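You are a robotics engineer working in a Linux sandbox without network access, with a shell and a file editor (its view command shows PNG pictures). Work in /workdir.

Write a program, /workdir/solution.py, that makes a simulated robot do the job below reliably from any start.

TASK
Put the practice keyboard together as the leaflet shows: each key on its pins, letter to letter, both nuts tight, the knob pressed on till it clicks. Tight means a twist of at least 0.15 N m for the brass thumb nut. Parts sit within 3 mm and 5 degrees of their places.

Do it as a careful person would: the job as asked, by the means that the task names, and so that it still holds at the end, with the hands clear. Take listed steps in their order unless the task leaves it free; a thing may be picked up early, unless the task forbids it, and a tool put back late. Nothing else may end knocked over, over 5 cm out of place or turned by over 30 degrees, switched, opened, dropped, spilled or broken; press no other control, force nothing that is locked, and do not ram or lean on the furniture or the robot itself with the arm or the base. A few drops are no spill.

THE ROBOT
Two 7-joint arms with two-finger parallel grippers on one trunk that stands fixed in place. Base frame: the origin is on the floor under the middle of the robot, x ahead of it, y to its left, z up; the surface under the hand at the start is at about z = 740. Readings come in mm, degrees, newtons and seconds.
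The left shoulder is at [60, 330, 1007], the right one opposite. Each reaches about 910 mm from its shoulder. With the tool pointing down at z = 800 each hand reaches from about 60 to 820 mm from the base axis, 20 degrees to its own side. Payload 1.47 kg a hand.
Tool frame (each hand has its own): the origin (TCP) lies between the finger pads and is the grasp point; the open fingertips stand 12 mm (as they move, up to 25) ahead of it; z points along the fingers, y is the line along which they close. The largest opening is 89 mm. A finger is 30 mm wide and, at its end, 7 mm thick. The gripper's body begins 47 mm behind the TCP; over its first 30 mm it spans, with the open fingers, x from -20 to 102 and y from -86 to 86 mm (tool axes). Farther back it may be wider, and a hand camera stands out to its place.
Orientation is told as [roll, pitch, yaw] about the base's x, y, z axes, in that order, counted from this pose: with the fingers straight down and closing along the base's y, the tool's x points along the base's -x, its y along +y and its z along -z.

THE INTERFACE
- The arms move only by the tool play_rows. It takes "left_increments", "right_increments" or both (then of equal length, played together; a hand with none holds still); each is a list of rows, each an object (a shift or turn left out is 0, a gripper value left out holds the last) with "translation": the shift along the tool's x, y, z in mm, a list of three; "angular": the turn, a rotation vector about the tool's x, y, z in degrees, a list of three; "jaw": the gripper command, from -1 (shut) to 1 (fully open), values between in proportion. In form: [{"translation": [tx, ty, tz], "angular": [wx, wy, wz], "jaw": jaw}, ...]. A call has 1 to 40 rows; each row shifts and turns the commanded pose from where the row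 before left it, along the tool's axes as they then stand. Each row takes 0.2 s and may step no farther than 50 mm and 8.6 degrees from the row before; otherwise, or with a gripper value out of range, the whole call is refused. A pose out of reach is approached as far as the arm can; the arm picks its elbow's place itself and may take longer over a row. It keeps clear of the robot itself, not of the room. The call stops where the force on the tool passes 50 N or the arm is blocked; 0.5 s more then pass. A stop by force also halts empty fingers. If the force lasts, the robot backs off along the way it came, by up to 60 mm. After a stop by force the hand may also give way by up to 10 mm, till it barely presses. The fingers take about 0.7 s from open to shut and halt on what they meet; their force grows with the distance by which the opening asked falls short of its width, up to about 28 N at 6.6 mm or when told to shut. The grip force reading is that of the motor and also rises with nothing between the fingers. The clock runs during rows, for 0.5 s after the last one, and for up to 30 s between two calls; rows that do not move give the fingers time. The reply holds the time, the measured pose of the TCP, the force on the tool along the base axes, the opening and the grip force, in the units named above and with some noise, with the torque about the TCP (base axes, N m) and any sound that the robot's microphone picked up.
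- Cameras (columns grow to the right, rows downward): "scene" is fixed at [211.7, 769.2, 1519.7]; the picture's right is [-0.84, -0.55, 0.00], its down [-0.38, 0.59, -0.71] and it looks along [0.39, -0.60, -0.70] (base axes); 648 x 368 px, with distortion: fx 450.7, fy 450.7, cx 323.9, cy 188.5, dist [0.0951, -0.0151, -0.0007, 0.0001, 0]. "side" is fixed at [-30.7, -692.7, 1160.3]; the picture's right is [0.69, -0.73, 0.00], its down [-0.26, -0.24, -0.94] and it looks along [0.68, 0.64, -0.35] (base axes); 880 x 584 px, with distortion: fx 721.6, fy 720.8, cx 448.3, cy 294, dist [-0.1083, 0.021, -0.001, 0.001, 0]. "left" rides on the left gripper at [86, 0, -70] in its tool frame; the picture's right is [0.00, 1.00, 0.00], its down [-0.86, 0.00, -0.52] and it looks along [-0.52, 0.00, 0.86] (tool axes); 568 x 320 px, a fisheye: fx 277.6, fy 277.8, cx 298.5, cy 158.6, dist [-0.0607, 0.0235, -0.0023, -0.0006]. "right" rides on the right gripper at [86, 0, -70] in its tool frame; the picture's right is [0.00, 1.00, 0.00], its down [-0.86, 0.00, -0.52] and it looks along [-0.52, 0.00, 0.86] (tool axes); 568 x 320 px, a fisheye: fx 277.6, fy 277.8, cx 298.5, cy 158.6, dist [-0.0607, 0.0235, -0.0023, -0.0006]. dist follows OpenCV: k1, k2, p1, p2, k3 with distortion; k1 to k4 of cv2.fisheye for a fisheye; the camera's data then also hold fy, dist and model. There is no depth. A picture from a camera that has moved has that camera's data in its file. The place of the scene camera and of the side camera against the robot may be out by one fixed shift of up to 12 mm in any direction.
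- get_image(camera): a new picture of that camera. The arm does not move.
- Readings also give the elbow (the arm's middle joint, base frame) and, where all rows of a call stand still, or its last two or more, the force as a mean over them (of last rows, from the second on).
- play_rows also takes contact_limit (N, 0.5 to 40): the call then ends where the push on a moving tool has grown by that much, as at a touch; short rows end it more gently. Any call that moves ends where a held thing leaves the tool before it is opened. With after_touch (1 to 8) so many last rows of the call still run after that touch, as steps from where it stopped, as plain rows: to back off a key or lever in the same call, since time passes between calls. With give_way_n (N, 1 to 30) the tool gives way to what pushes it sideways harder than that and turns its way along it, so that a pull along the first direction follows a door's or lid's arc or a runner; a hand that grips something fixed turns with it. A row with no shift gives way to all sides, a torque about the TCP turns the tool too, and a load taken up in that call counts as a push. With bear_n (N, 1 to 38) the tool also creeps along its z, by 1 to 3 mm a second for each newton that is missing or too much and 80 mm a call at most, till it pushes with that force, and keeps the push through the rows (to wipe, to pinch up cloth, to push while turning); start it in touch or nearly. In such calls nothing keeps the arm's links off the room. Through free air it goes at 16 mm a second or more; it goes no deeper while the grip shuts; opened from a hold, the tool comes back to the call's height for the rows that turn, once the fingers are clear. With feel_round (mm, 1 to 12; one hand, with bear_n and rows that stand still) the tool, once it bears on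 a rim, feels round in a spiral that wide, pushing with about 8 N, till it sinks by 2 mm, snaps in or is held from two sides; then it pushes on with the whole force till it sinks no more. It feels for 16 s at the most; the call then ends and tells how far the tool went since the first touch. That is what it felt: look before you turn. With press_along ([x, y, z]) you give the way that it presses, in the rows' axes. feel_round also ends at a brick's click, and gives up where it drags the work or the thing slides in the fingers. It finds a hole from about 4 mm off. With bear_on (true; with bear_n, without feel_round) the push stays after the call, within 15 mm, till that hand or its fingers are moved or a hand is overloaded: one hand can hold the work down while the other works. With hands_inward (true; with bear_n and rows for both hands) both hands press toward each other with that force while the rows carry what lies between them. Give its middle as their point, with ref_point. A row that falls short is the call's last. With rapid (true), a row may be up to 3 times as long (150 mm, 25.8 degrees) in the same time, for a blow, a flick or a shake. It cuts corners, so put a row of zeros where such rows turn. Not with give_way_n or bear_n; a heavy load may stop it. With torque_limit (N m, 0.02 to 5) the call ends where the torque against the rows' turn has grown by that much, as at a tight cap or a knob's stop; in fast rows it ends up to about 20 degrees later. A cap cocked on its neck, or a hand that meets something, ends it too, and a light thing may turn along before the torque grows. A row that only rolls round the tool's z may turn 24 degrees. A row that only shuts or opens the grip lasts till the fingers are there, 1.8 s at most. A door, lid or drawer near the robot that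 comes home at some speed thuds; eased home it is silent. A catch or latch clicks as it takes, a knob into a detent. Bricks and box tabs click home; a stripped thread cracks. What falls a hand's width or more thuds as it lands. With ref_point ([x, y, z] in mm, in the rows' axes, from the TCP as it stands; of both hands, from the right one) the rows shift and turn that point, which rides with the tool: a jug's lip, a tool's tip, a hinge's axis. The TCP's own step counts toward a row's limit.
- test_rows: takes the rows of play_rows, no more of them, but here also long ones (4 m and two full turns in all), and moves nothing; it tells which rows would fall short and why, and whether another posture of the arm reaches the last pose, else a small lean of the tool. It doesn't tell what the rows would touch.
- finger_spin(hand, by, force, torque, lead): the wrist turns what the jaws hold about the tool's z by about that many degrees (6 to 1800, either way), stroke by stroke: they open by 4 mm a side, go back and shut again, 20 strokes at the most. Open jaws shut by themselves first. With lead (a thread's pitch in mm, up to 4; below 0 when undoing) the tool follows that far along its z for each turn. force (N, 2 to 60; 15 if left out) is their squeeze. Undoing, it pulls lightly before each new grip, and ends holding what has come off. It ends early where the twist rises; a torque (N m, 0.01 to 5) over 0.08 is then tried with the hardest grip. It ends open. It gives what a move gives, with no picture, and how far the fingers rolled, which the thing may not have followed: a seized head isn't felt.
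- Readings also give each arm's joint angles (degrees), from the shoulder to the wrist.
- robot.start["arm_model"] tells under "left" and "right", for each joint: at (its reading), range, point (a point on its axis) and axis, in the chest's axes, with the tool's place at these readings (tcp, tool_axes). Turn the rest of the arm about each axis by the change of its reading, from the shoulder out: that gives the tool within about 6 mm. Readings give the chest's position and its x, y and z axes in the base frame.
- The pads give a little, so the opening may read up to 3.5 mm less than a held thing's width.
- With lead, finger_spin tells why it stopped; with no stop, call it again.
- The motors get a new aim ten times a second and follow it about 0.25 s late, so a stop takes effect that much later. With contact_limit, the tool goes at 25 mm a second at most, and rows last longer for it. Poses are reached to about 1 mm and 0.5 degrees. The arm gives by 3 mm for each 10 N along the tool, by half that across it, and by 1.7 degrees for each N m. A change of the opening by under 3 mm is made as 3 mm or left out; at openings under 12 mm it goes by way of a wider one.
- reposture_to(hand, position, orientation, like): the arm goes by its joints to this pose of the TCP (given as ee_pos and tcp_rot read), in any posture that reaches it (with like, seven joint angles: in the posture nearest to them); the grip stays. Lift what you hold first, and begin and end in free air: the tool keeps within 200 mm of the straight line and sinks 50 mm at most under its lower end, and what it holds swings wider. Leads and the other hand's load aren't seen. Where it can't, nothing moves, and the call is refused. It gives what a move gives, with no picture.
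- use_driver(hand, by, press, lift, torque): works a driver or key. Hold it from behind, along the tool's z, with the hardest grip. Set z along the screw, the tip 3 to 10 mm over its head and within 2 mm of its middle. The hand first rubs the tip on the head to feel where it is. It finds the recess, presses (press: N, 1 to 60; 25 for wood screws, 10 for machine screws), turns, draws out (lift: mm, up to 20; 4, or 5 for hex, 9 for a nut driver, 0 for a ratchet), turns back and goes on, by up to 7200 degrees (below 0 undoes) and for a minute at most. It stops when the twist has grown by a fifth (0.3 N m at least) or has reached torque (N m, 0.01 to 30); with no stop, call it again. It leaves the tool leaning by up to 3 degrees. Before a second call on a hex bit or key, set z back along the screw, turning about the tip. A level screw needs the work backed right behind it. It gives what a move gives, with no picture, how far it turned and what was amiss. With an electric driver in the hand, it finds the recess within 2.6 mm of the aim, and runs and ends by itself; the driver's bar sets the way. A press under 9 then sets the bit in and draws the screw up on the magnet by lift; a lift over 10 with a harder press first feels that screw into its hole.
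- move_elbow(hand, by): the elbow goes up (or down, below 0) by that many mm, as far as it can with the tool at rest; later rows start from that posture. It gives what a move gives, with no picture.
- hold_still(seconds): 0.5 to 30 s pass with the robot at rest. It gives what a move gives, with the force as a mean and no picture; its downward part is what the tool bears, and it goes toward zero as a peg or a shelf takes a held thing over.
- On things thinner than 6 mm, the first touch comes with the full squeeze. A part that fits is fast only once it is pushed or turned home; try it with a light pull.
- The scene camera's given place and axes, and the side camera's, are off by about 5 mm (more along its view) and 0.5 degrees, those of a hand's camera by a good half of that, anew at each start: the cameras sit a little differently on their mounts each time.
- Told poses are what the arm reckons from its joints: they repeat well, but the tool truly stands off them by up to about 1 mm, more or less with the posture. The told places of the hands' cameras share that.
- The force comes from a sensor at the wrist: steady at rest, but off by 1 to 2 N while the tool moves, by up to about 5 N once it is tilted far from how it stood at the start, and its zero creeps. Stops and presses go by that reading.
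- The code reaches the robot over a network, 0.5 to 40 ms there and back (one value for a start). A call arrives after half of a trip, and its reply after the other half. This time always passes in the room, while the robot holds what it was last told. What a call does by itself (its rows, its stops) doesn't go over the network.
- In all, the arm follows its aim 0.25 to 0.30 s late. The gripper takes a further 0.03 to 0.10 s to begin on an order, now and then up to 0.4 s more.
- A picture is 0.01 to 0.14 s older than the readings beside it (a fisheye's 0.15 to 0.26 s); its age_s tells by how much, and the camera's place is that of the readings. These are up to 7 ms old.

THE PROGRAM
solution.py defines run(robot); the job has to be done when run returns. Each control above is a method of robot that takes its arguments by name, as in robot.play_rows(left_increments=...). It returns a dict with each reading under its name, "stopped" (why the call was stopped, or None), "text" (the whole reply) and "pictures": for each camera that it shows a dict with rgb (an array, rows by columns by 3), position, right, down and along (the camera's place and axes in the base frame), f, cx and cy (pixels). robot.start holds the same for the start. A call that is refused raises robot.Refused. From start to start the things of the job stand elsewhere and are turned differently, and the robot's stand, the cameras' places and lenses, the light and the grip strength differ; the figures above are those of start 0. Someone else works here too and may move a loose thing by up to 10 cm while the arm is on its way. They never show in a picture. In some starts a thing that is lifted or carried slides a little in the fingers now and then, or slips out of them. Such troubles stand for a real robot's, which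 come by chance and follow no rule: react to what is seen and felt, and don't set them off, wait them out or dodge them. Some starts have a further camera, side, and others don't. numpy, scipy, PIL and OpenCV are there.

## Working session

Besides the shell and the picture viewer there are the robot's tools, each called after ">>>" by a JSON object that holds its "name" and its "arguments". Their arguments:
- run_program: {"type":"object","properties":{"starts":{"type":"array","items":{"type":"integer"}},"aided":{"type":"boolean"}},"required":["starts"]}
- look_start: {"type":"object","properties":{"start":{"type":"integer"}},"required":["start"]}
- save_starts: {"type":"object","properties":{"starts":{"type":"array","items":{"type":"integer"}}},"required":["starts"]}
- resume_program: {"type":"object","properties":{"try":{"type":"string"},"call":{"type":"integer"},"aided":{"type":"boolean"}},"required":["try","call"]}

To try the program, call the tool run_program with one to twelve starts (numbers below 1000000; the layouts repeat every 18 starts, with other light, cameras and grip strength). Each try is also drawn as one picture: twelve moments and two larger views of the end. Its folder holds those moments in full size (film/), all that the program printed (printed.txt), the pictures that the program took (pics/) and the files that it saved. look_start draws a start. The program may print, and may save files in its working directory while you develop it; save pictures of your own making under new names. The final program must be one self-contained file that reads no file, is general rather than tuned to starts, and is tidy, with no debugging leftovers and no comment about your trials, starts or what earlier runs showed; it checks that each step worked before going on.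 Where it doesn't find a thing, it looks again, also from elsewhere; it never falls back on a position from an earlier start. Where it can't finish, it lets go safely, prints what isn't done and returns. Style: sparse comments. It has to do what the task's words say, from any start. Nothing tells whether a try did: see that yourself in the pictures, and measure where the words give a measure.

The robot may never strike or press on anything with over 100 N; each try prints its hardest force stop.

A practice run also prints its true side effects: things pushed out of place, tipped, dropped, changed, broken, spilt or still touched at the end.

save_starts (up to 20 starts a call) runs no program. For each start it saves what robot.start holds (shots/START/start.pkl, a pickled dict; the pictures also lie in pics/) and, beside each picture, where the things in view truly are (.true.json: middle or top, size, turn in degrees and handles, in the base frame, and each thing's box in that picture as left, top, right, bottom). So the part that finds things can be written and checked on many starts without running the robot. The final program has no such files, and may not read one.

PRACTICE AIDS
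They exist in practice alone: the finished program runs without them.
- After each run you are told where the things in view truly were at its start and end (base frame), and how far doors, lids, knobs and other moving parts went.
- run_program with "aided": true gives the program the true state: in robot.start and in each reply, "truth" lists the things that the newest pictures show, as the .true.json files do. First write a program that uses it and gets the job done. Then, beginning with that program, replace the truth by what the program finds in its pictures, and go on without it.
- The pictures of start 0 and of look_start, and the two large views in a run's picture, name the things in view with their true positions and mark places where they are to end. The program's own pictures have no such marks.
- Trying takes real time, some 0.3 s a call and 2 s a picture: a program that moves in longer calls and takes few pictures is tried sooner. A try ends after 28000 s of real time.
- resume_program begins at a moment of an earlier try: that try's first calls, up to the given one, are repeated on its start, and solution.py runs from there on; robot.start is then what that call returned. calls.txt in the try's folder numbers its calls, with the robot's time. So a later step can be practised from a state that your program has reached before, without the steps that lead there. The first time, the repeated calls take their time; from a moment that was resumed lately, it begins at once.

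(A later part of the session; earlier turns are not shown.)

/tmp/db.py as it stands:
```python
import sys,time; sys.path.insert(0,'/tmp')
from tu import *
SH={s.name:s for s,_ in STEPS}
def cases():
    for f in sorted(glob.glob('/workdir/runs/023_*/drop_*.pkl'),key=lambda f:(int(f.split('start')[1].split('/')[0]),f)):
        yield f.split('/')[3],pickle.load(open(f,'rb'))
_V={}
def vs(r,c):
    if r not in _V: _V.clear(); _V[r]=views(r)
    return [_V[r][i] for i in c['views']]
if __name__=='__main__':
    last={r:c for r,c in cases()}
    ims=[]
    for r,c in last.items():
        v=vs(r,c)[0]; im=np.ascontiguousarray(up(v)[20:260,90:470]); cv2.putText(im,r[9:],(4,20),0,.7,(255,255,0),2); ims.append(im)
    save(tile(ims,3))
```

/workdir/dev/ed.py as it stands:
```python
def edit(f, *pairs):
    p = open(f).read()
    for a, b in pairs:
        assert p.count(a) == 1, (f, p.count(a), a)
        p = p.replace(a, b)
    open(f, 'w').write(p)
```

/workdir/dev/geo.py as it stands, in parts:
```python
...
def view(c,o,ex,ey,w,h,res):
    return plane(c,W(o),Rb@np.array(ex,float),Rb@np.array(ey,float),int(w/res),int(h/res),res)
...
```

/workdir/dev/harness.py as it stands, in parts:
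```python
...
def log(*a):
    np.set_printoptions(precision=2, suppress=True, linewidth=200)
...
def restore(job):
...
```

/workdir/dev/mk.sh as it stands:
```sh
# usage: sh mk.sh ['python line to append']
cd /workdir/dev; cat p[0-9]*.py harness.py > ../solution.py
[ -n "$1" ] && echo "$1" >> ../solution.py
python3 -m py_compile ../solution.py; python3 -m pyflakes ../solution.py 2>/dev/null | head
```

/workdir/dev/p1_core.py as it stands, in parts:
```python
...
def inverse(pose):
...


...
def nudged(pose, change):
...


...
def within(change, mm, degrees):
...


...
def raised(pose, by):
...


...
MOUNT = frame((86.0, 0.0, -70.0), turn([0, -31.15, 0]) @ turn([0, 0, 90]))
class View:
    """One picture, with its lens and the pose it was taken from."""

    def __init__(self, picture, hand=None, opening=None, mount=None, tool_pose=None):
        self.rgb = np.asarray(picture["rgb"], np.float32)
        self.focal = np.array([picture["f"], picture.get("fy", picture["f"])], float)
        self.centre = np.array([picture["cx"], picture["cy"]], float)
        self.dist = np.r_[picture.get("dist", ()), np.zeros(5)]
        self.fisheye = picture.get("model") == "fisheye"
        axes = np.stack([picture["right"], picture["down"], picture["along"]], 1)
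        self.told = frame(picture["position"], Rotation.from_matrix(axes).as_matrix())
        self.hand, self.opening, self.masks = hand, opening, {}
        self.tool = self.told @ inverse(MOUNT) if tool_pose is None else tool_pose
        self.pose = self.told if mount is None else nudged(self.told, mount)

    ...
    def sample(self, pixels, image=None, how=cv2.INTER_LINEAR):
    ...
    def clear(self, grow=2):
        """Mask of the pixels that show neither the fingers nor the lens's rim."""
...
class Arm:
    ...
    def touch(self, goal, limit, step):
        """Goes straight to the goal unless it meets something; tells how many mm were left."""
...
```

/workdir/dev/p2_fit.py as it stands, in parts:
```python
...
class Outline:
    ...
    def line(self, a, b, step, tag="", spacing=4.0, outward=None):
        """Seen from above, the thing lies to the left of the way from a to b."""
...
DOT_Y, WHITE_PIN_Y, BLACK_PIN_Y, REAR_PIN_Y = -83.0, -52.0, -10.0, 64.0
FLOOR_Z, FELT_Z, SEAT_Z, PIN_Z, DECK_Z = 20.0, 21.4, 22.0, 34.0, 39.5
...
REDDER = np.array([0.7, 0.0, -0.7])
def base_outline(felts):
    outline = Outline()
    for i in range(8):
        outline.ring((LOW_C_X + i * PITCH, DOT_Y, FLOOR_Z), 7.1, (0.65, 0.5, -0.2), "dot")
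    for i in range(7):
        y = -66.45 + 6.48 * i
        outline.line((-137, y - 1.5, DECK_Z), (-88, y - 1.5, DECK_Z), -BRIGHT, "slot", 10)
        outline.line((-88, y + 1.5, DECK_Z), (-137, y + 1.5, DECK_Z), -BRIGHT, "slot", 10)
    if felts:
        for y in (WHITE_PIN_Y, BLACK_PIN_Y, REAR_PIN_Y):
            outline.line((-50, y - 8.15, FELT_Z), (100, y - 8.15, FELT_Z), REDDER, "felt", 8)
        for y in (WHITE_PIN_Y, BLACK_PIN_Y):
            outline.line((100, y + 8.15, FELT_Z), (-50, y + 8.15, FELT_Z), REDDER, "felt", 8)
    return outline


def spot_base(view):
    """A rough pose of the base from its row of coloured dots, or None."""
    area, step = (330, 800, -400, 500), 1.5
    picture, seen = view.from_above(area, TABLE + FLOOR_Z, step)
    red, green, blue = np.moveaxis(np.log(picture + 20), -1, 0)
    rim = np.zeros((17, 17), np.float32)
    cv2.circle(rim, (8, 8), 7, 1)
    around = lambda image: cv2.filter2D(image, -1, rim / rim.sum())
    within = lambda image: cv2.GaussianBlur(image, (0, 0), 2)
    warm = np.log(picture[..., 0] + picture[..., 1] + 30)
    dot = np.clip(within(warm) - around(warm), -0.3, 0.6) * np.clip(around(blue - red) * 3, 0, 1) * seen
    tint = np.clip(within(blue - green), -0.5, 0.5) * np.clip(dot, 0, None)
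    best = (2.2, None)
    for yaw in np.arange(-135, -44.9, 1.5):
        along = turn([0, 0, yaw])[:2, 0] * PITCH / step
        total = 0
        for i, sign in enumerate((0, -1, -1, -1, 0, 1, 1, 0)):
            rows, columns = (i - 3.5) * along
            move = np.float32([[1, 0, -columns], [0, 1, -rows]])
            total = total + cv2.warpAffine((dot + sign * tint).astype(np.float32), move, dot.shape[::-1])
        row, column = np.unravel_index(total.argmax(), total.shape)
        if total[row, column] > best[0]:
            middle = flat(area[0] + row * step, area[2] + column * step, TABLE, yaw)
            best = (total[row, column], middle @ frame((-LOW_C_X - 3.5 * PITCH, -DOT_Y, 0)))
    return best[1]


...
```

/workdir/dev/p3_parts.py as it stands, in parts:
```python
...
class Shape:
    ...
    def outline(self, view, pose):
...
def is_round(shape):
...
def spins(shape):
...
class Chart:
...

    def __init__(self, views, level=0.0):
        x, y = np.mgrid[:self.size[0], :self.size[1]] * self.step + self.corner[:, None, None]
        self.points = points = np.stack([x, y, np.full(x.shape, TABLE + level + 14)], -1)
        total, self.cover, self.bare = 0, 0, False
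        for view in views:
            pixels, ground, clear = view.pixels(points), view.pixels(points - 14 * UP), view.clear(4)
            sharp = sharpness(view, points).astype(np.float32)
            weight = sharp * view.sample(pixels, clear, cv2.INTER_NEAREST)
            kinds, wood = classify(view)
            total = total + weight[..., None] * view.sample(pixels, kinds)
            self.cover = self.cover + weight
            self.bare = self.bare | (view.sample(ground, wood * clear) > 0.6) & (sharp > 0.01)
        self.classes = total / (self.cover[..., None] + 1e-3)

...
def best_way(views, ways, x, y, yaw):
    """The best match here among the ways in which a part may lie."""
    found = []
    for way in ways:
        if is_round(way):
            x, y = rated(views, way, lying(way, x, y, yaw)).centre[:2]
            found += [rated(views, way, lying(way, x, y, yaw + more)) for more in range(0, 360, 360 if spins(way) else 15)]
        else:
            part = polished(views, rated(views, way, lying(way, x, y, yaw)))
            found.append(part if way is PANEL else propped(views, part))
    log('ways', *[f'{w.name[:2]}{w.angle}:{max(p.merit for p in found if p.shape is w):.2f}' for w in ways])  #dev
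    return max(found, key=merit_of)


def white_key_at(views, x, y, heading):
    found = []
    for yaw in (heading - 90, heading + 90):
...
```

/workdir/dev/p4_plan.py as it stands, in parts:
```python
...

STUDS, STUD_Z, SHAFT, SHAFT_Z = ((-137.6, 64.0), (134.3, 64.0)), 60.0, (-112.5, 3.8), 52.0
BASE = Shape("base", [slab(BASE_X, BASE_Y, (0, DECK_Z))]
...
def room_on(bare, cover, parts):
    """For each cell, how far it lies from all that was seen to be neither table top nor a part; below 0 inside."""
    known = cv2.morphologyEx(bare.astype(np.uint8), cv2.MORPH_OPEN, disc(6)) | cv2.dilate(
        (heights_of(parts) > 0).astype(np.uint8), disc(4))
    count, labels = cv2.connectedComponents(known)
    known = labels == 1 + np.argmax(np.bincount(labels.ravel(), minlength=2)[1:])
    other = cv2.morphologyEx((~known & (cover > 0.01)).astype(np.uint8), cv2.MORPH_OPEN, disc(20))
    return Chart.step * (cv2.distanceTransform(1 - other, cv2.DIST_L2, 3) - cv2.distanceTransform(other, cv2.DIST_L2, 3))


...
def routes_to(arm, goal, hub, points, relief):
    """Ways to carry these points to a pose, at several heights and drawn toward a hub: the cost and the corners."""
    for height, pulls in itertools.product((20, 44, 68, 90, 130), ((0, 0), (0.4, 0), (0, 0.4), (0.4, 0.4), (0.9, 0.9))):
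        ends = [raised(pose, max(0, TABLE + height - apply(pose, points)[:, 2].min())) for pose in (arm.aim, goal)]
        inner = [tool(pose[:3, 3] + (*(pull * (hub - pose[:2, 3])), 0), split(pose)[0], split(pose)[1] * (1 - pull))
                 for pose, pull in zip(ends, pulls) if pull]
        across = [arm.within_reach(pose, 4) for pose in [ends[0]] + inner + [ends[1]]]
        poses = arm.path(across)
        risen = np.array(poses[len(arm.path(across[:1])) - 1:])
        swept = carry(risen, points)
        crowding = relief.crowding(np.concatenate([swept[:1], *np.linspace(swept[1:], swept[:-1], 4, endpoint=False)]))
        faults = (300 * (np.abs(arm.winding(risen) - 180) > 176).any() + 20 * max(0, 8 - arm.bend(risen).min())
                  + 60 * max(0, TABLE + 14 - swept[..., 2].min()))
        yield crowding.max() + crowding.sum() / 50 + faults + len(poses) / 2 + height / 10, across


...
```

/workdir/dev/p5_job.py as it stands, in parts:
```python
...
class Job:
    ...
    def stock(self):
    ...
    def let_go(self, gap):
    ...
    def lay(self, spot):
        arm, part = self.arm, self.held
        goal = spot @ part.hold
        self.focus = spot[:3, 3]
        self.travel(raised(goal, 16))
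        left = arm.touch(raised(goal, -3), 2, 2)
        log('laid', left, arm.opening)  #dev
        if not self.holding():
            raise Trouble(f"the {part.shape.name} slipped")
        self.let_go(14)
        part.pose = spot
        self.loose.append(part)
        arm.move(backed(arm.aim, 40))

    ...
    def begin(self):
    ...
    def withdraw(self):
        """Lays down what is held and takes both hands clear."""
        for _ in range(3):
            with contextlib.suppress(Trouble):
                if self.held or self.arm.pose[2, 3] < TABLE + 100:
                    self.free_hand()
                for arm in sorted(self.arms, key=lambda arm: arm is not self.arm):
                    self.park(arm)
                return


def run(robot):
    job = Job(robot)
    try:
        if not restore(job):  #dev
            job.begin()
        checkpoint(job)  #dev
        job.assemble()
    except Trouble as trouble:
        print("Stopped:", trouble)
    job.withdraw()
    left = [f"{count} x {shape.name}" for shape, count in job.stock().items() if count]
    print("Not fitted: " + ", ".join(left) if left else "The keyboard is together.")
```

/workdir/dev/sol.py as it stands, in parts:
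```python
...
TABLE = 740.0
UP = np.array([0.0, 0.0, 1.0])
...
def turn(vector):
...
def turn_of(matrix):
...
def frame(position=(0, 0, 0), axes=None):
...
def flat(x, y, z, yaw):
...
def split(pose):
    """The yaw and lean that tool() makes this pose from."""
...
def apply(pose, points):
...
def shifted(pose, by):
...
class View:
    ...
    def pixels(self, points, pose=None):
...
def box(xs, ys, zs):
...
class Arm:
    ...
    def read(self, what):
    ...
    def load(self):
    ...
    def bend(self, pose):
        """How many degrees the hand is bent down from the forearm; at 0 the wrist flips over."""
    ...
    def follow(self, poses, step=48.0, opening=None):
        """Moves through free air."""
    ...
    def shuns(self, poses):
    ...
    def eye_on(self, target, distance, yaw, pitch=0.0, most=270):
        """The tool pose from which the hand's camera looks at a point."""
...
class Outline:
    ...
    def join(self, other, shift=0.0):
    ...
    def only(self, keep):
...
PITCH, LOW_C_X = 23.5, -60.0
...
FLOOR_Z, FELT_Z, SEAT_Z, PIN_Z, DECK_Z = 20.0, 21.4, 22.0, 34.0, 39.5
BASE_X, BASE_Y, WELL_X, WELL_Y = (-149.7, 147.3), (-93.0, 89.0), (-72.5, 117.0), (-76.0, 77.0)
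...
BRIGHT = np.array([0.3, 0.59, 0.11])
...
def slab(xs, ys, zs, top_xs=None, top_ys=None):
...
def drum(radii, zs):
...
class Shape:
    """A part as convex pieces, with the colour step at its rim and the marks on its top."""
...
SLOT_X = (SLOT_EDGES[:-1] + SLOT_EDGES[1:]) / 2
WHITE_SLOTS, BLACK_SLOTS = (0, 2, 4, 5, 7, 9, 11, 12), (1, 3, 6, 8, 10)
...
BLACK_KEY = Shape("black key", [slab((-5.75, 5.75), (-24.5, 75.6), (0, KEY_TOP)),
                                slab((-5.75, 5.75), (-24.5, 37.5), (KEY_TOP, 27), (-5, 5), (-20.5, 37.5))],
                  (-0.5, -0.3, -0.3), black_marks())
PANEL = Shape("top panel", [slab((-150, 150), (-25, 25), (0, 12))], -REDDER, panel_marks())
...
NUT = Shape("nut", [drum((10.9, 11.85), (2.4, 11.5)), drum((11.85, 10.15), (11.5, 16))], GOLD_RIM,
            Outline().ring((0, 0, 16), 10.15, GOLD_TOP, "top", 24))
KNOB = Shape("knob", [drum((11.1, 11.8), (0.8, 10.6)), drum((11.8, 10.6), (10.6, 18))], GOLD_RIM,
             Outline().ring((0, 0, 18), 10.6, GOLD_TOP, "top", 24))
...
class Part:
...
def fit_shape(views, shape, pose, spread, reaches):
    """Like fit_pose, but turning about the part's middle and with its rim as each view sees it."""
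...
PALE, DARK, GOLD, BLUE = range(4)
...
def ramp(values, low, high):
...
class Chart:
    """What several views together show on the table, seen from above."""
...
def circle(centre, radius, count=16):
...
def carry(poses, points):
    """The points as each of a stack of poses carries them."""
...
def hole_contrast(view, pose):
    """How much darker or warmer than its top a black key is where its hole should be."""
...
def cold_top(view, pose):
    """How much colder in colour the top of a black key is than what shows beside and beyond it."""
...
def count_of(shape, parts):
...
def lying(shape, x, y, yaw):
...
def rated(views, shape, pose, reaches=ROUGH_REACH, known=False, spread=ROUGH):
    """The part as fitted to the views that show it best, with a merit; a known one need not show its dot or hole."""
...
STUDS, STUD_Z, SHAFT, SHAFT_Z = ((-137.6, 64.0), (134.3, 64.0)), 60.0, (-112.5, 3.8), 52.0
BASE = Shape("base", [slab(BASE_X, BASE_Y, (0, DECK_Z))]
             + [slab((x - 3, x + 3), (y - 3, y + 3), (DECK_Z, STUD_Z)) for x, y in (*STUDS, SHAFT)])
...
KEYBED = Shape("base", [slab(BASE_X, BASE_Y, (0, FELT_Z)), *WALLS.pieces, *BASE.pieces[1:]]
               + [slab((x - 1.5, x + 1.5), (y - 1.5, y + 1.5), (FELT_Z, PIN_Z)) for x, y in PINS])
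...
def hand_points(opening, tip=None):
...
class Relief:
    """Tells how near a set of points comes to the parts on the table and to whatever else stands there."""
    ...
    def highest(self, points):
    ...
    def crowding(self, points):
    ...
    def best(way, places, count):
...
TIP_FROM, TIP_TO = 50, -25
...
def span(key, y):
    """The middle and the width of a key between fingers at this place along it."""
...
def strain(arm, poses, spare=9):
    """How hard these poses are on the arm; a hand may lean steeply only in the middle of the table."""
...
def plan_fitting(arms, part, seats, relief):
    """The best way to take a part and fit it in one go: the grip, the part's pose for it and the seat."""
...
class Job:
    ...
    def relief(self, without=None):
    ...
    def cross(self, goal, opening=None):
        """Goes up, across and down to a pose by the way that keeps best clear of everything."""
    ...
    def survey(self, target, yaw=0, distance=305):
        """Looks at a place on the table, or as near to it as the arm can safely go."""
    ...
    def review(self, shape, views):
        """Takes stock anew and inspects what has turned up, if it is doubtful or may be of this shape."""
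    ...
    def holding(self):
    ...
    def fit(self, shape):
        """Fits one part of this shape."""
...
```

```bash
cd /workdir/dev; cat > /tmp/e.py <<'EOF'
from ed import edit
edit('p3_parts.py',
('''  #dev
    return max(found, key=merit_of)


def white_key_at''','''  #dev
    return max(found, key=lambda part: part.merit - 0.1 * (is_round(part.shape) and not spins(part.shape)))


def white_key_at'''))
edit('p5_job.py',
('''        print("Stopped:", trouble)
    job.withdraw()
    left = [f"{count} x {shape.name}" for shape, count in job.stock().items() if count]
    print("Not fitted: " + ", ".join(left) if left else "The keyboard is together.")
''','''        print("Stopped:", trouble)
    finally:
        job.withdraw()
        left = [f"{count} x {shape.name}" for shape, count in job.stock().items() if count]
        print("Not fitted: " + ", ".join(left) if left else "The keyboard is together.")
'''))
EOF
PYTHONPATH=. python3 /tmp/e.py
cat > final.py <<'EOF'
import glob,re
s=''.join(open(f).read() for f in sorted(glob.glob('/workdir/dev/p[0-9]*.py')))
s=s.replace("        if not restore(job):  #dev\n            job.begin()","        job.begin()")
s=''.join(l for l in s.splitlines(True) if '#dev' not in l)
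open('/workdir/dev/final_solution.py','w').write(s)
EOF
python3 final.py; wc final_solution.py; awk 'length>120' final_solution.py | wc -l; awk 'length>130 {print length": "$0}' final_solution.py
python3 - <<'EOF'
import re,ast,collections
s=open('/workdir/dev/final_solution.py').read(); t=ast.parse(s)
loads=collections.Counter(); 
for n in ast.walk(t):
    if isinstance(n,ast.Name) and isinstance(n.ctx,ast.Load): loads[n.id]+=1
    if isinstance(n,ast.Attribute) and isinstance(n.ctx,ast.Load): loads[n.attr]+=1
for n in ast.walk(t):
    if isinstance(n,(ast.FunctionDef,ast.ClassDef)) and not loads[n.name]: print('unused def',n.name)
    if isinstance(n,ast.Attribute) and isinstance(n.ctx,ast.Store) and not loads[n.attr]: print('unused attr',n.attr)
for n in t.body:
    if isinstance(n,ast.Assign):
        for m in ast.walk(n.targets[0]):
            if isinstance(m,ast.Name) and not loads[m.id]: print('unused const',m.id)
for f in ast.walk(t):
    if isinstance(f,ast.FunctionDef):
        L={n.id for n in ast.walk(f) if isinstance(n,ast.Name) and isinstance(n.ctx,ast.Load)}
        S={n.id for n in ast.walk(f) if isinstance(n,ast.Name) and isinstance(n.ctx,ast.Store)}|{a.arg for a in f.args.args}
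        if S-L-{'_','self'}: print('unused local',f.name,S-L-{'_','self'})
EOF
grep -n "View(\|locate_base(\|base_outline(\|Chart(\|from_above(\|\.hand\b" final_solution.py
```

```text
  2268  13375 109816 final_solution.py
52
144:         return sorted(((best[r, c], *(self.corner + self.step * np.array([r, c])), heading[r, c]) for r, c in zip(rows, columns)), reverse=True)
132:     cost = np.maximum(25 - slack, 0) + 3 * np.maximum(16 - wind, 0) + 3 * np.maximum(22 - bend, 0) + np.maximum(across - 120, 0) / 2
133:     return np.where((slack < 7) | (bend < 10) | (wind < spare) | (across > 190) | steep, Relief.CLASH, cost + 200 * arm.shuns(poses))
142:     return strain(arm, takes) + 20 * arm.parked + crowding.min(0) + ways.min(1), width + np.array([16, 8])[crowding.argmin(0)], ways.argmin(1)
134: KEY_TRIES = ((0, -0.25, 0), (0, -0.9, 0), (0.8, -0.3, 0), (-0.8, -0.3, 0), (0, 0.6, 0), (0, -0.3, 0.7), (0, -0.3, -0.7), (0, -1.8, 0))
131: PANEL_TRIES = ((0, 0, 0), (1.1, 0, 0), (-1.1, 0, 0), (0, 1, 0), (0, -1, 0), (0, 0, 0.45), (0, 0, -0.45), (2.3, 0, 0), (-2.3, 0, 0))
138:                 box((-2.5, 2.5), np.linspace(-18, 34, 10), (27,)), box((-8, 0, 8), (-68, -36), (-2,)), box((-8, 0, 8), (-57, -47), (0,))))
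133:         clear = (self.relief().highest(points) - points[:, 2]).clip(apply(part.pose, shape.corners)[:, 2].max() - points[:, 2]).max()
132:             plans = [(part, *plan_fitting(self.arms, part, seats, self.relief(part))) for part in self.loose if part.shape is shape]
131:                 goal = frame(goal[:3, 3] + (*(0.7 * load[:2] / push), 0), turn([0, 0, np.clip(load[5], -0.3, 0.3)]) @ goal[:3, :3])
133:                 pose = arm.eye_on(apply(self.base @ local, shape.middle * (1, 1, 0)), 230 if shape is PANEL else 190, yaw * arm.side)
unused def run
unused def __init__
unused def __init__
unused def __init__
unused def __init__
unused def __init__
unused def __init__
unused def __init__
unused def __init__
unused def __init__
unused def __init__
unused const SHAFT_Z
unused local room_on {'count'}
unused local lay {'left'}
120:        self.hand, self.opening, self.masks = hand, opening, {}
161:    def from_above(self, area, z, step, image=None):
165:        seen = self.sample(pixels, self.clear(4 if self.hand else 1), cv2.INTER_NEAREST) > 0
428:        return View(picture, self.name, self.opening, self.mount, self.pose)
584:def base_outline(felts):
603:    picture, seen = view.from_above(area, TABLE + FLOOR_Z, step)
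627:def locate_base(view, felts=True):
632:    outline = base_outline(felts)
659:    fit = Fit([(view, base_outline(True)) for view in views], layout, np.r_[spread, wobble], (2, 1.5, 1.5),
1622:            fits = [locate_base(views[0])]
1628:                fits.append(locate_base(views[-1]))
1674:        chart, base = Chart(views), Part(BASE, self.base)
1740:        outline = base_outline(True)
```

```bash
cd /workdir/dev; mkdir -p bak6; cp p*.py bak6/; cat > /tmp/e.py <<'EOF'
from ed import edit
edit('p1_core.py',
('''    def __init__(self, picture, hand=None, opening=None, mount=None, tool_pose=None):''','''    def __init__(self, picture, opening, mount, tool_pose):'''),
('''    """One picture, with its lens and the pose it was taken from."""''','''    """One picture from a hand's camera, with its lens and the pose it was taken from."""'''),
('''        self.hand, self.opening, self.masks = hand, opening, {}
        self.tool = self.told @ inverse(MOUNT) if tool_pose is None else tool_pose
        self.pose = self.told if mount is None else nudged(self.told, mount)
''','''        self.pose, self.tool, self.opening, self.masks = nudged(self.told, mount), tool_pose, opening, {}
'''),
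('def from_above(self, area, z, step, image=None):','def from_above(self, area, z, step):'),
('''        seen = self.sample(pixels, self.clear(4 if self.hand else 1), cv2.INTER_NEAREST) > 0
        return self.sample(pixels, image), seen
''','''        return self.sample(pixels), self.sample(pixels, self.clear(4), cv2.INTER_NEAREST) > 0
'''),
('View(picture, self.name, self.opening,','View(picture, self.opening,'))
edit('p2_fit.py',
('def base_outline(felts):','def base_outline():'),
('''    if felts:
        for y in (WHITE_PIN_Y, BLACK_PIN_Y, REAR_PIN_Y):
            outline.line((-50, y - 8.15, FELT_Z), (100, y - 8.15, FELT_Z), REDDER, "felt", 8)
        for y in (WHITE_PIN_Y, BLACK_PIN_Y):
            outline.line((100, y + 8.15, FELT_Z), (-50, y + 8.15, FELT_Z), REDDER, "felt", 8)
''','''    for y in (WHITE_PIN_Y, BLACK_PIN_Y, REAR_PIN_Y):
        outline.line((-50, y - 8.15, FELT_Z), (100, y - 8.15, FELT_Z), REDDER, "felt", 8)
    for y in (WHITE_PIN_Y, BLACK_PIN_Y):
        outline.line((100, y + 8.15, FELT_Z), (-50, y + 8.15, FELT_Z), REDDER, "felt", 8)
'''),
('def locate_base(view, felts=True):','def locate_base(view):'),
('outline = base_outline(felts)','outline = base_outline()'),
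('base_outline(True))','base_outline())'),
('''    within = lambda image: cv2.GaussianBlur(image, (0, 0), 2)''','''    inside = lambda image: cv2.GaussianBlur(image, (0, 0), 2)'''),
('within(warm)','inside(warm)'),('within(blue - green)','inside(blue - green)'))
edit('p3_parts.py',
('def __init__(self, views, level=0.0):','def __init__(self, views):'),('TABLE + level + 14','TABLE + 14'))
edit('p4_plan.py',
('STUDS, STUD_Z, SHAFT, SHAFT_Z = ((-137.6, 64.0), (134.3, 64.0)), 60.0, (-112.5, 3.8), 52.0','STUDS, STUD_Z, SHAFT = ((-137.6, 64.0), (134.3, 64.0)), 60.0, (-112.5, 3.8)'),
('    count, labels = cv2.connectedComponents(known)','    labels = cv2.connectedComponents(known)[1]'))
edit('p5_job.py',
('outline = base_outline(True)','outline = base_outline()'),
('''        left = arm.touch(raised(goal, -3), 2, 2)
        log('laid', left, arm.opening)  #dev''','''        arm.touch(raised(goal, -3), 2, 2)
        log('laid', arm.aim[2, 3] - goal[2, 3], arm.opening)  #dev'''))
EOF
PYTHONPATH=. python3 /tmp/e.py; for f in p[0-9]*.py; do awk -v f=$f 'length>120 && !/#dev/ {print substr(f,2,1)":"NR":"$0}' $f; done
```

```text
1:362:        self.aim = frame(start[:3, 3] + part * way, start[:3, :3] @ turn(part * turn_of(start[:3, :3].T @ goal[:3, :3])))
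1:376:            self.follow([frame(self.aim[:3, 3], turn([0, 0, -math.copysign(25, angle) * self.side]) @ self.aim[:3, :3])])
3:109:    pieces = [drum((11.9, 10.6), (0.5, 17.3))] if shape is KNOB else shape.pieces + [drum((8.7, 8.7), (0, 2.4))] * (shape is NUT)
3:182:        likely = (view.clear(6) > 0) & (warmth > 0.2) & (warmth < 1.1) & (soft[..., 1] > 0.65 * soft[..., 0]) & (light > 60)
3:256:        return sorted(((best[r, c], *(self.corner + self.step * np.array([r, c])), heading[r, c]) for r, c in zip(rows, columns)), reverse=True)
3:296:        gap = apart / (strength * np.linalg.norm(hues, axis=1)) + 2 * np.maximum(np.linalg.norm(white, axis=-1) - 0.15, 0)
3:324:    middle, rim = (np.log(view.sample(view.pixels(apply(pose, circle(end, radius)))) @ BRIGHT + 8) for radius in (1.5, 6))
3:355:        merit += np.mean([0.25 * ramp(hole_contrast(view, fit.pose), 0.1, 0.5) + 0.25 * ramp(cold_top(view, fit.pose), 0.1, 0.9)
3:367:        rounds = [[(0, along, 0) for along in (0, 6, -6, 13, -13)], list(itertools.product((-6, 0, 6), (-7, 7), (-7, 0, 7)))]
3:371:            starts = [flat(*((along, side) if shape is PANEL else (side, along)), 0, yaw) for side, along, yaw in starts]
3:372:            best = max([best] + [rated([view], shape, pose @ middle @ start @ inverse(middle), ((8, 5), (3, 2, 1.5)), True)
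3:409:            found += [rated(views, way, lying(way, x, y, yaw + more)) for more in range(0, 360, 360 if spins(way) else 15)]
3:480:        inside = apply(part.pose, shape.middle + np.linspace(-0.4, 0.4, 9)[:, None] * (shape.high - shape.low) * (0, 1, 0))
3:481:        if (part.merit > (0.4 if is_round(shape) else 0.5) and count_of(shape.upright, parts) < stock.get(shape.upright, 0)
4:8:WALLS = Shape("walls", [slab(xs, (WELL_Y[0], BASE_Y[1]), (0, DECK_Z)) for xs in ((BASE_X[0], WELL_X[0]), (WELL_X[1], BASE_X[1]))]
4:10:PINS = ([(LOW_C_X + index * PITCH, WHITE_PIN_Y) for index in range(8)] + [(SLOT_X[slot], BLACK_PIN_Y) for slot in BLACK_SLOTS]
4:54:    return Chart.step * (cv2.distanceTransform(1 - other, cv2.DIST_L2, 3) - cv2.distanceTransform(other, cv2.DIST_L2, 3))
4:72:        cost = (np.maximum(30 - (self.room[cells] + np.clip(0.3 * z, 0, 20) * (z < 140) + 999 * (z > 320)).min(-1), 0) / 3) ** 2
4:101:    return GOLD if is_round(shape) else DARK if shape.upright is BLACK_KEY else BLUE if shape.upright in (PANEL, KEYBED) else PALE
4:118:    beyond = np.round(view.pixels(np.insert(Chart.corner + Chart.step * np.argwhere(room < 6), 2, TABLE, 1))).astype(int)[:, ::-1]
4:141:    points = (half * box(*(np.linspace(-1, 1, 25) if i == axis else (-0.6, 0.6) for i in (0, 1)), (0,))).astype(np.float32)
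4:146:    poses[:, :3, :3] = poses[:, :3, :3] @ Rotation.from_rotvec(tilts[:, None] * np.cross(np.eye(3)[axis], UP)).as_matrix()
4:159:        return np.array([cv2.remap(image, view.pixels(points).astype(np.float32), None, cv2.INTER_LINEAR, borderValue=np.nan)
4:182:            places, part = best(way, random.normal(np.resize(places, (1600, 5)), spread * np.array([1, 1, 0.6, 0.4, 0.4])), 120)
4:197:        self.arm, self.before, self.after, self.width, self.opening, self.cost = arm, before, after, width, opening, cost
4:253:    places = [(y, *span(shape, y)) for y in ((-14, 5, 25, 42, 64) if shape.upright is BLACK_KEY else (-64, -46, -4, 20, 44, 64))]
4:262:    cost = np.maximum(25 - slack, 0) + 3 * np.maximum(16 - wind, 0) + 3 * np.maximum(22 - bend, 0) + np.maximum(across - 120, 0) / 2
4:264:    return np.where((slack < 7) | (bend < 10) | (wind < spare) | (across > 190) | steep, Relief.CLASH, cost + 200 * arm.shuns(poses))
4:279:    return strain(arm, takes) + 20 * arm.parked + crowding.min(0) + ways.min(1), width + np.array([16, 8])[crowding.argmin(0)], ways.argmin(1)
4:320:                swung = np.array([part.pose @ twin @ flat(x, y, 0, skew * share) @ frame((-x, -y, 0)) for share in (0.5, 1)])
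5:7:         + [(PANEL, [(*np.mean(STUDS, 0), DECK_Z)]), (NUT, [(*stud, DECK_Z + 12) for stud in STUDS]), (KNOB, [(*SHAFT, DECK_Z)])])
5:14:KEY_TRIES = ((0, -0.25, 0), (0, -0.9, 0), (0.8, -0.3, 0), (-0.8, -0.3, 0), (0, 0.6, 0), (0, -0.3, 0.7), (0, -0.3, -0.7), (0, -1.8, 0))
5:15:PANEL_TRIES = ((0, 0, 0), (1.1, 0, 0), (-1.1, 0, 0), (0, 1, 0), (0, -1, 0), (0, 0, 0.45), (0, 0, -0.45), (2.3, 0, 0), (-2.3, 0, 0))
5:33:        return Relief([Part(BASE, self.base)] + [part for part in self.fitted + self.loose if part is not without], self.room)
5:177:        """Looks where things went wrong, on the keyboard and then everywhere, till all parts of this shape are found."""
5:180:            self.review(shape, [self.survey(self.focus + (ahead, 0, 0), yaw) for ahead, yaw in ((70, 0), (-70, 0), (-30, 60))])
5:204:        free = (self.relief().crowding(carry(goals, hand_points(89))) < 30) & (goals[:, 2, 2] < -0.75) & (arm.bend(goals) > 10)
5:244:        choices = [(marks.only(marks.tags != "stripe"), 2 if flipped else 0.4)] + [(marks, 0.001)] * ("stripe" in marks.tags)
5:265:        spread = ((0.4, 0.4, 3, 0.3, 0.5, 0.4) if part.shape is PANEL else (0.4, 0.5, 3, 0.1, 0.1, 0.01) if is_round(part.shape)
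5:267:        fit = max((fit_shape([view], part.shape, raised(view.tool @ inverse(part.hold), -slide), spread, ((6, 4), (2, 1.5)))
5:279:                box((-2.5, 2.5), np.linspace(-18, 34, 10), (27,)), box((-8, 0, 8), (-68, -36), (-2,)), box((-8, 0, 8), (-57, -47), (0,))))
5:281:            apart = np.minimum(*(np.linalg.norm(top - hue, axis=1) for hue in (floor, felt))) / np.linalg.norm(floor - felt)
5:315:        clear = (self.relief().highest(points) - points[:, 2]).clip(apply(part.pose, shape.corners)[:, 2].max() - points[:, 2]).max()
5:425:        offsets = [(0, 0, lift) for lift in (0, 3, 6, 9)] + [(4, 0, 9), (-4, 0, 9), (0, -12, 9)] * (not is_round(part.shape))
5:444:        part.hold = frame(shape.middle + 2 * UP, turn([0, TIP_TO - TIP_FROM, 0])) @ shifted(part.hold, -part.shape.middle)
5:499:            plans = [(part, *plan_fitting(self.arms, part, seats, self.relief(part))) for part in self.loose if part.shape is shape]
5:532:        options = itertools.product(self.arms, (flat(*place, yaw) for yaw in ((60, 90, 120) if is_round(shape) else (0,))))
5:533:        arm, local = min(options, key=lambda option: strain(option[0], self.base @ option[1] @ hold) + 20 * option[0].parked)
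5:578:        """Lowers the held part to a pose, or by a drop below any earlier stop; it follows a sideways push or tries offsets."""
5:593:                goal = frame(goal[:3, 3] + (*(0.7 * load[:2] / push), 0), turn([0, 0, np.clip(load[5], -0.3, 0.3)]) @ goal[:3, :3])
5:615:                pose = arm.eye_on(apply(self.base @ local, shape.middle * (1, 1, 0)), 230 if shape is PANEL else 190, yaw * arm.side)
5:723:        if self.held and self.holding() and not arm.touch(raised(arm.aim, 20 * (arm.aim[2, 3] < TABLE + 120) + 1), 6, 2):
```

```bash
cd /workdir/dev; python3 final.py; cp final_solution.py /tmp/before.py; cat > /tmp/e.py <<'EOF'
import glob
new={
(1,362):'''        spin = turn_of(start[:3, :3].T @ goal[:3, :3])
        self.aim = frame(start[:3, 3] + part * way, start[:3, :3] @ turn(part * spin))''',
(1,376):'''            away = turn([0, 0, -math.copysign(25, angle) * self.side])
            self.follow([frame(self.aim[:3, 3], away @ self.aim[:3, :3])])''',
(3,109):'''    pieces = {KNOB: [drum((11.9, 10.6), (0.5, 17.3))],
              NUT: NUT.pieces + [drum((8.7, 8.7), (0, 2.4))]}.get(shape, shape.pieces)''',
(3,182):'''        likely = ((view.clear(6) > 0) & (warmth > 0.2) & (warmth < 1.1)
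                  & (soft[..., 1] > 0.65 * soft[..., 0]) & (light > 60))''',
(3,256):'''        places = self.corner + self.step * np.stack([rows, columns], 1)
        return sorted(zip(best[rows, columns], *places.T, heading[rows, columns]), reverse=True)''',
(3,296):'''        tinted = np.maximum(np.linalg.norm(white, axis=-1) - 0.15, 0)
        gap = apart / (strength * np.linalg.norm(hues, axis=1)) + 2 * tinted''',
(3,324):'''    middle, rim = (np.log(view.sample(view.pixels(apply(pose, circle(end, radius)))) @ BRIGHT + 8)
                   for radius in (1.5, 6))''',
(3,355):'''        merit += np.mean([0.25 * ramp(hole_contrast(view, fit.pose), 0.1, 0.5)
                          + 0.25 * ramp(cold_top(view, fit.pose), 0.1, 0.9) for view in near]) - 0.25''',
(3,356):None,
(3,367):'''        rounds = [[(0, along, 0) for along in (0, 6, -6, 13, -13)],
                  list(itertools.product((-6, 0, 6), (-7, 7), (-7, 0, 7)))]''',
(3,371):'''            moves = [flat(*((along, side) if shape is PANEL else (side, along)), 0, yaw) for side, along, yaw in starts]''',
(3,372):'''            poses = [pose @ middle @ move @ inverse(middle) for move in moves]''',
(3,373):'''            best = max(best, *(rated([view], shape, each, ((8, 5), (3, 2, 1.5)), True) for each in poses), key=merit_of)''',
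(3,409):'''            found += [rated(views, way, lying(way, x, y, yaw + more))
                      for more in range(0, 360, 360 if spins(way) else 15)]''',
(3,480):'''        length = (shape.high - shape.low) * (0, 1, 0)
        inside = apply(part.pose, shape.middle + np.linspace(-0.4, 0.4, 9)[:, None] * length)''',
(3,481):'''        if (part.merit > (0.4 if is_round(shape) else 0.5)
                and count_of(shape.upright, parts) < stock.get(shape.upright, 0)''',
(4,8):'''WALLS = Shape("walls", [slab((BASE_X[0], WELL_X[0]), (WELL_Y[0], BASE_Y[1]), (0, DECK_Z)),
                        slab((WELL_X[1], BASE_X[1]), (WELL_Y[0], BASE_Y[1]), (0, DECK_Z)),
                        slab(WELL_X, (WELL_Y[1], BASE_Y[1]), (0, DECK_Z))])''',
(4,9):None,
(4,10):'''PINS = ([(LOW_C_X + index * PITCH, WHITE_PIN_Y) for index in range(8)]
        + [(SLOT_X[slot], BLACK_PIN_Y) for slot in BLACK_SLOTS]''',
(4,54):'''    outside, inside = (cv2.distanceTransform(mask, cv2.DIST_L2, 3) for mask in (1 - other, other))
    return Chart.step * (outside - inside)''',
(4,72):'''        room = self.room[cells] + np.clip(0.3 * z, 0, 20) * (z < 140) + 999 * (z > 320)
        cost = (np.maximum(30 - room.min(-1), 0) / 3) ** 2''',
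(4,101):'''    return {NUT: GOLD, KNOB: GOLD, BLACK_KEY: DARK, PANEL: BLUE, KEYBED: BLUE}.get(shape.upright, PALE)''',
(4,118):'''    beyond = np.insert(Chart.corner + Chart.step * np.argwhere(room < 6), 2, TABLE, 1)
    beyond = np.round(view.pixels(beyond)).astype(int)[:, ::-1]''',
(4,141):'''    grid = box(*(np.linspace(-1, 1, 25) if i == axis else (-0.6, 0.6) for i in (0, 1)), (0,))
    points = (half * grid).astype(np.float32)''',
(4,146):'''    hinge = np.cross(np.eye(3)[axis], UP)
    poses[:, :3, :3] = poses[:, :3, :3] @ Rotation.from_rotvec(tilts[:, None] * hinge).as_matrix()''',
(4,159):'''        return np.array([cv2.remap(image, view.pixels(points).astype(np.float32), None, cv2.INTER_LINEAR,
                                   borderValue=np.nan) for view, image in zip(views, images)])''',
(4,160):None,
(4,182):'''            near = random.normal(np.resize(places, (1600, 5)), spread * np.array([1, 1, 0.6, 0.4, 0.4]))
            places, part = best(way, near, 120)''',
(4,197):'''        self.arm, self.before, self.after = arm, before, after
        self.width, self.opening, self.cost = width, opening, cost''',
(4,253):'''    ys = (-14, 5, 25, 42, 64) if shape.upright is BLACK_KEY else (-64, -46, -4, 20, 44, 64)
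    places = [(y, *span(shape, y)) for y in ys]''',
(4,262):'''    cost = (np.maximum(25 - slack, 0) + 3 * np.maximum(16 - wind, 0) + 3 * np.maximum(22 - bend, 0)
            + np.maximum(across - 120, 0) / 2 + 200 * arm.shuns(poses))''',
(4,264):'''    return np.where((slack < 7) | (bend < 10) | (wind < spare) | (across > 190) | steep, Relief.CLASH, cost)''',
(4,279):'''    costs = strain(arm, takes) + 20 * arm.parked + crowding.min(0) + ways.min(1)
    return costs, width + np.array([16, 8])[crowding.argmin(0)], ways.argmin(1)''',
(4,320):'''                swung = np.array([part.pose @ twin @ flat(x, y, 0, skew * share) @ frame((-x, -y, 0))
                                  for share in (0.5, 1)])''',
(5,7):'''         + [(PANEL, [(*np.mean(STUDS, 0), DECK_Z)]),
            (NUT, [(*stud, DECK_Z + 12) for stud in STUDS]),
            (KNOB, [(*SHAFT, DECK_Z)])])''',
(5,14):'''KEY_TRIES = ((0, -0.25, 0), (0, -0.9, 0), (0.8, -0.3, 0), (-0.8, -0.3, 0), (0, 0.6, 0),
             (0, -0.3, 0.7), (0, -0.3, -0.7), (0, -1.8, 0))''',
(5,15):'''PANEL_TRIES = ((0, 0, 0), (1.1, 0, 0), (-1.1, 0, 0), (0, 1, 0), (0, -1, 0),
               (0, 0, 0.45), (0, 0, -0.45), (2.3, 0, 0), (-2.3, 0, 0))''',
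(5,33):'''        parts = [Part(BASE, self.base), *self.fitted, *self.loose]
        return Relief([part for part in parts if part is not without], self.room)''',
(5,177):'''        """Looks for lost parts of this shape: where things went wrong, on the keyboard and then everywhere."""''',
(5,180):'''            looks = ((70, 0), (-70, 0), (-30, 60))
            self.review(shape, [self.survey(self.focus + (ahead, 0, 0), yaw) for ahead, yaw in looks])''',
(5,204):'''        crowding = self.relief().crowding(carry(goals, hand_points(89)))
        free = (crowding < 30) & (goals[:, 2, 2] < -0.75) & (arm.bend(goals) > 10)''',
(5,244):'''        choices = [(marks.only(marks.tags != "stripe"), 2 if flipped else 0.4)]
        if "stripe" in marks.tags:
            choices.append((marks, 0.001))''',
(5,265):'''        tilt = (0.3, 0.5, 0.4) if part.shape is PANEL else (0.1, 0.1, 0.01) if is_round(part.shape) else (0.5, 0.3, 0.4)''',
(5,266):'''        pose, spread = view.tool @ inverse(part.hold), (0.4, 0.5 if is_round(part.shape) else 0.4, 3, *tilt)''',
(5,267):'''        fit = max((fit_shape([view], part.shape, raised(pose, -slide), spread, ((6, 4), (2, 1.5)))''',
(5,279):'''                box((-2.5, 2.5), np.linspace(-18, 34, 10), (27,)),
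                box((-8, 0, 8), (-68, -36), (-2,)),
                box((-8, 0, 8), (-57, -47), (0,))))''',
(5,281):'''            apart = np.linalg.norm([top - floor, top - felt], axis=-1).min(0) / np.linalg.norm(floor - felt)''',
(5,315):'''        tops = np.maximum(self.relief().highest(points), apply(part.pose, shape.corners)[:, 2].max())''',
(5,316):'''        clear = 6 + 2 * leeway - (tops - points[:, 2]).max() / goal[2, 2]''',
(5,425):'''        offsets = [(0, 0, lift) for lift in (0, 3, 6, 9)]
        if not is_round(part.shape):
            offsets += [(4, 0, 9), (-4, 0, 9), (0, -12, 9)]''',
(5,444):'''        tipped = frame(shape.middle + 2 * UP, turn([0, TIP_TO - TIP_FROM, 0]))
        part.hold = tipped @ shifted(part.hold, -part.shape.middle)''',
(5,499):'''            plans = [(part, *plan_fitting(self.arms, part, seats, self.relief(part)))
                     for part in self.loose if part.shape is shape]''',
(5,532):'''        yaws = (60, 90, 120) if is_round(shape) else (0,)
        options = itertools.product(self.arms, [flat(*place, yaw) for yaw in yaws])''',
(5,533):'''        arm, local = min(options, key=lambda each: strain(each[0], self.base @ each[1] @ hold) + 20 * each[0].parked)''',
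(5,578):'''        """Lowers the held part to a pose, or by a drop below any earlier stop, yielding sideways or trying offsets."""''',
(5,593):'''                twist = turn([0, 0, np.clip(load[5], -0.3, 0.3)])
                goal = frame(goal[:3, 3] + (*(0.7 * load[:2] / push), 0), twist @ goal[:3, :3])''',
(5,615):'''                target = apply(self.base @ local, shape.middle * (1, 1, 0))
                pose = arm.eye_on(target, 230 if shape is PANEL else 190, yaw * arm.side)''',
(5,723):'''        rise = 21 if arm.aim[2, 3] < TABLE + 120 else 1
        if self.held and self.holding() and not arm.touch(raised(arm.aim, rise), 6, 2):''',
}
for f in glob.glob('p[0-9]*.py'):
    L=open(f).read().split('\n'); out=[]
    for i,l in enumerate(L,1):
        k=(int(f[1]),i)
        if k in new:
            if len(l)<=120: print(k,l.strip())
            if new[k] is not None: out.append(new[k])
        else: out.append(l)
    open(f,'w').write('\n'.join(out))
EOF
python3 /tmp/e.py; python3 final.py; awk 'length>120' final_solution.py; sh mk.sh; python3 /tmp/rt.py | head -3
```

```text
(4, 9) + [slab(WELL_X, (WELL_Y[1], BASE_Y[1]), (0, DECK_Z))])
(4, 160) for view, image in zip(views, images)])
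(3, 356) for view in near]) - 0.25
(3, 373) for start in starts], key=merit_of)
(5, 266) else (0.4, 0.4, 3, 0.5, 0.3, 0.4))
(5, 316) clear = 6 + 2 * leeway - clear / goal[2, 2]
travel left 128 2 [697.7 452.  786. ]Traceback (most recent call last):
  File "/tmp/rt.py", line 21, in <module>
    j.travel(goal); sw=carry(np.array(got),pts); R=j.room[Chart.index(sw)]
    ~~~~~~~~^^^^^^
  File "/workdir/dev/sol.py", line 1608, in travel
    if self.arm.flipped() and not self.held:
       ~~~~~~~~~~~~~~~~^^
  File "/workdir/dev/sol.py", line 382, in flipped
    angles = self.read("joint angles")
  File "/workdir/dev/sol.py", line 201, in read
    return np.array(self.reply[f"{self.name}_{what}"], float)
                    ~~~~~~~~~~^^^^^^^^^^^^^^^^^^^^^^^
KeyError: 'left_joint angles'
```

```bash
cd /workdir/dev; cat > /tmp/e.py <<'EOF'
from ed import edit
edit('p5_job.py',
('''        """Lays down what is held and takes both hands clear."""
        for _ in range(3):
            with contextlib.suppress(Trouble):
''','''        """Lays down what is held, right below the hand if nothing else works, and takes both hands clear."""
        for attempt in range(4):
            with contextlib.suppress(Trouble):
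                if self.held and attempt > 1:
                    self.arm.touch(raised(self.arm.aim, TABLE - self.arm.aim[2, 3]), 3, 5)
                    self.let_go(14)
'''))
EOF
PYTHONPATH=. python3 /tmp/e.py; sh mk.sh; sed -i 's/j.travel(goal)/j.cross(goal)/' /tmp/rt.py; python3 /tmp/rt.py | head -2 | cut -c1-150
```

```text
travel left 128 2 [697.7 452.  786. ]
[69. 67. 69. 67. 67. 72. 67. 58. 44. 35. 29. 28. 28. 34. 44. 53. 65. 75. 88. 94. 96. 96.] [0. 0. 0. 0. 0. 0. 0. 0. 0. 0. 0. 0. 0. 0. 0. 0. 0. 0. 0. 0.
```

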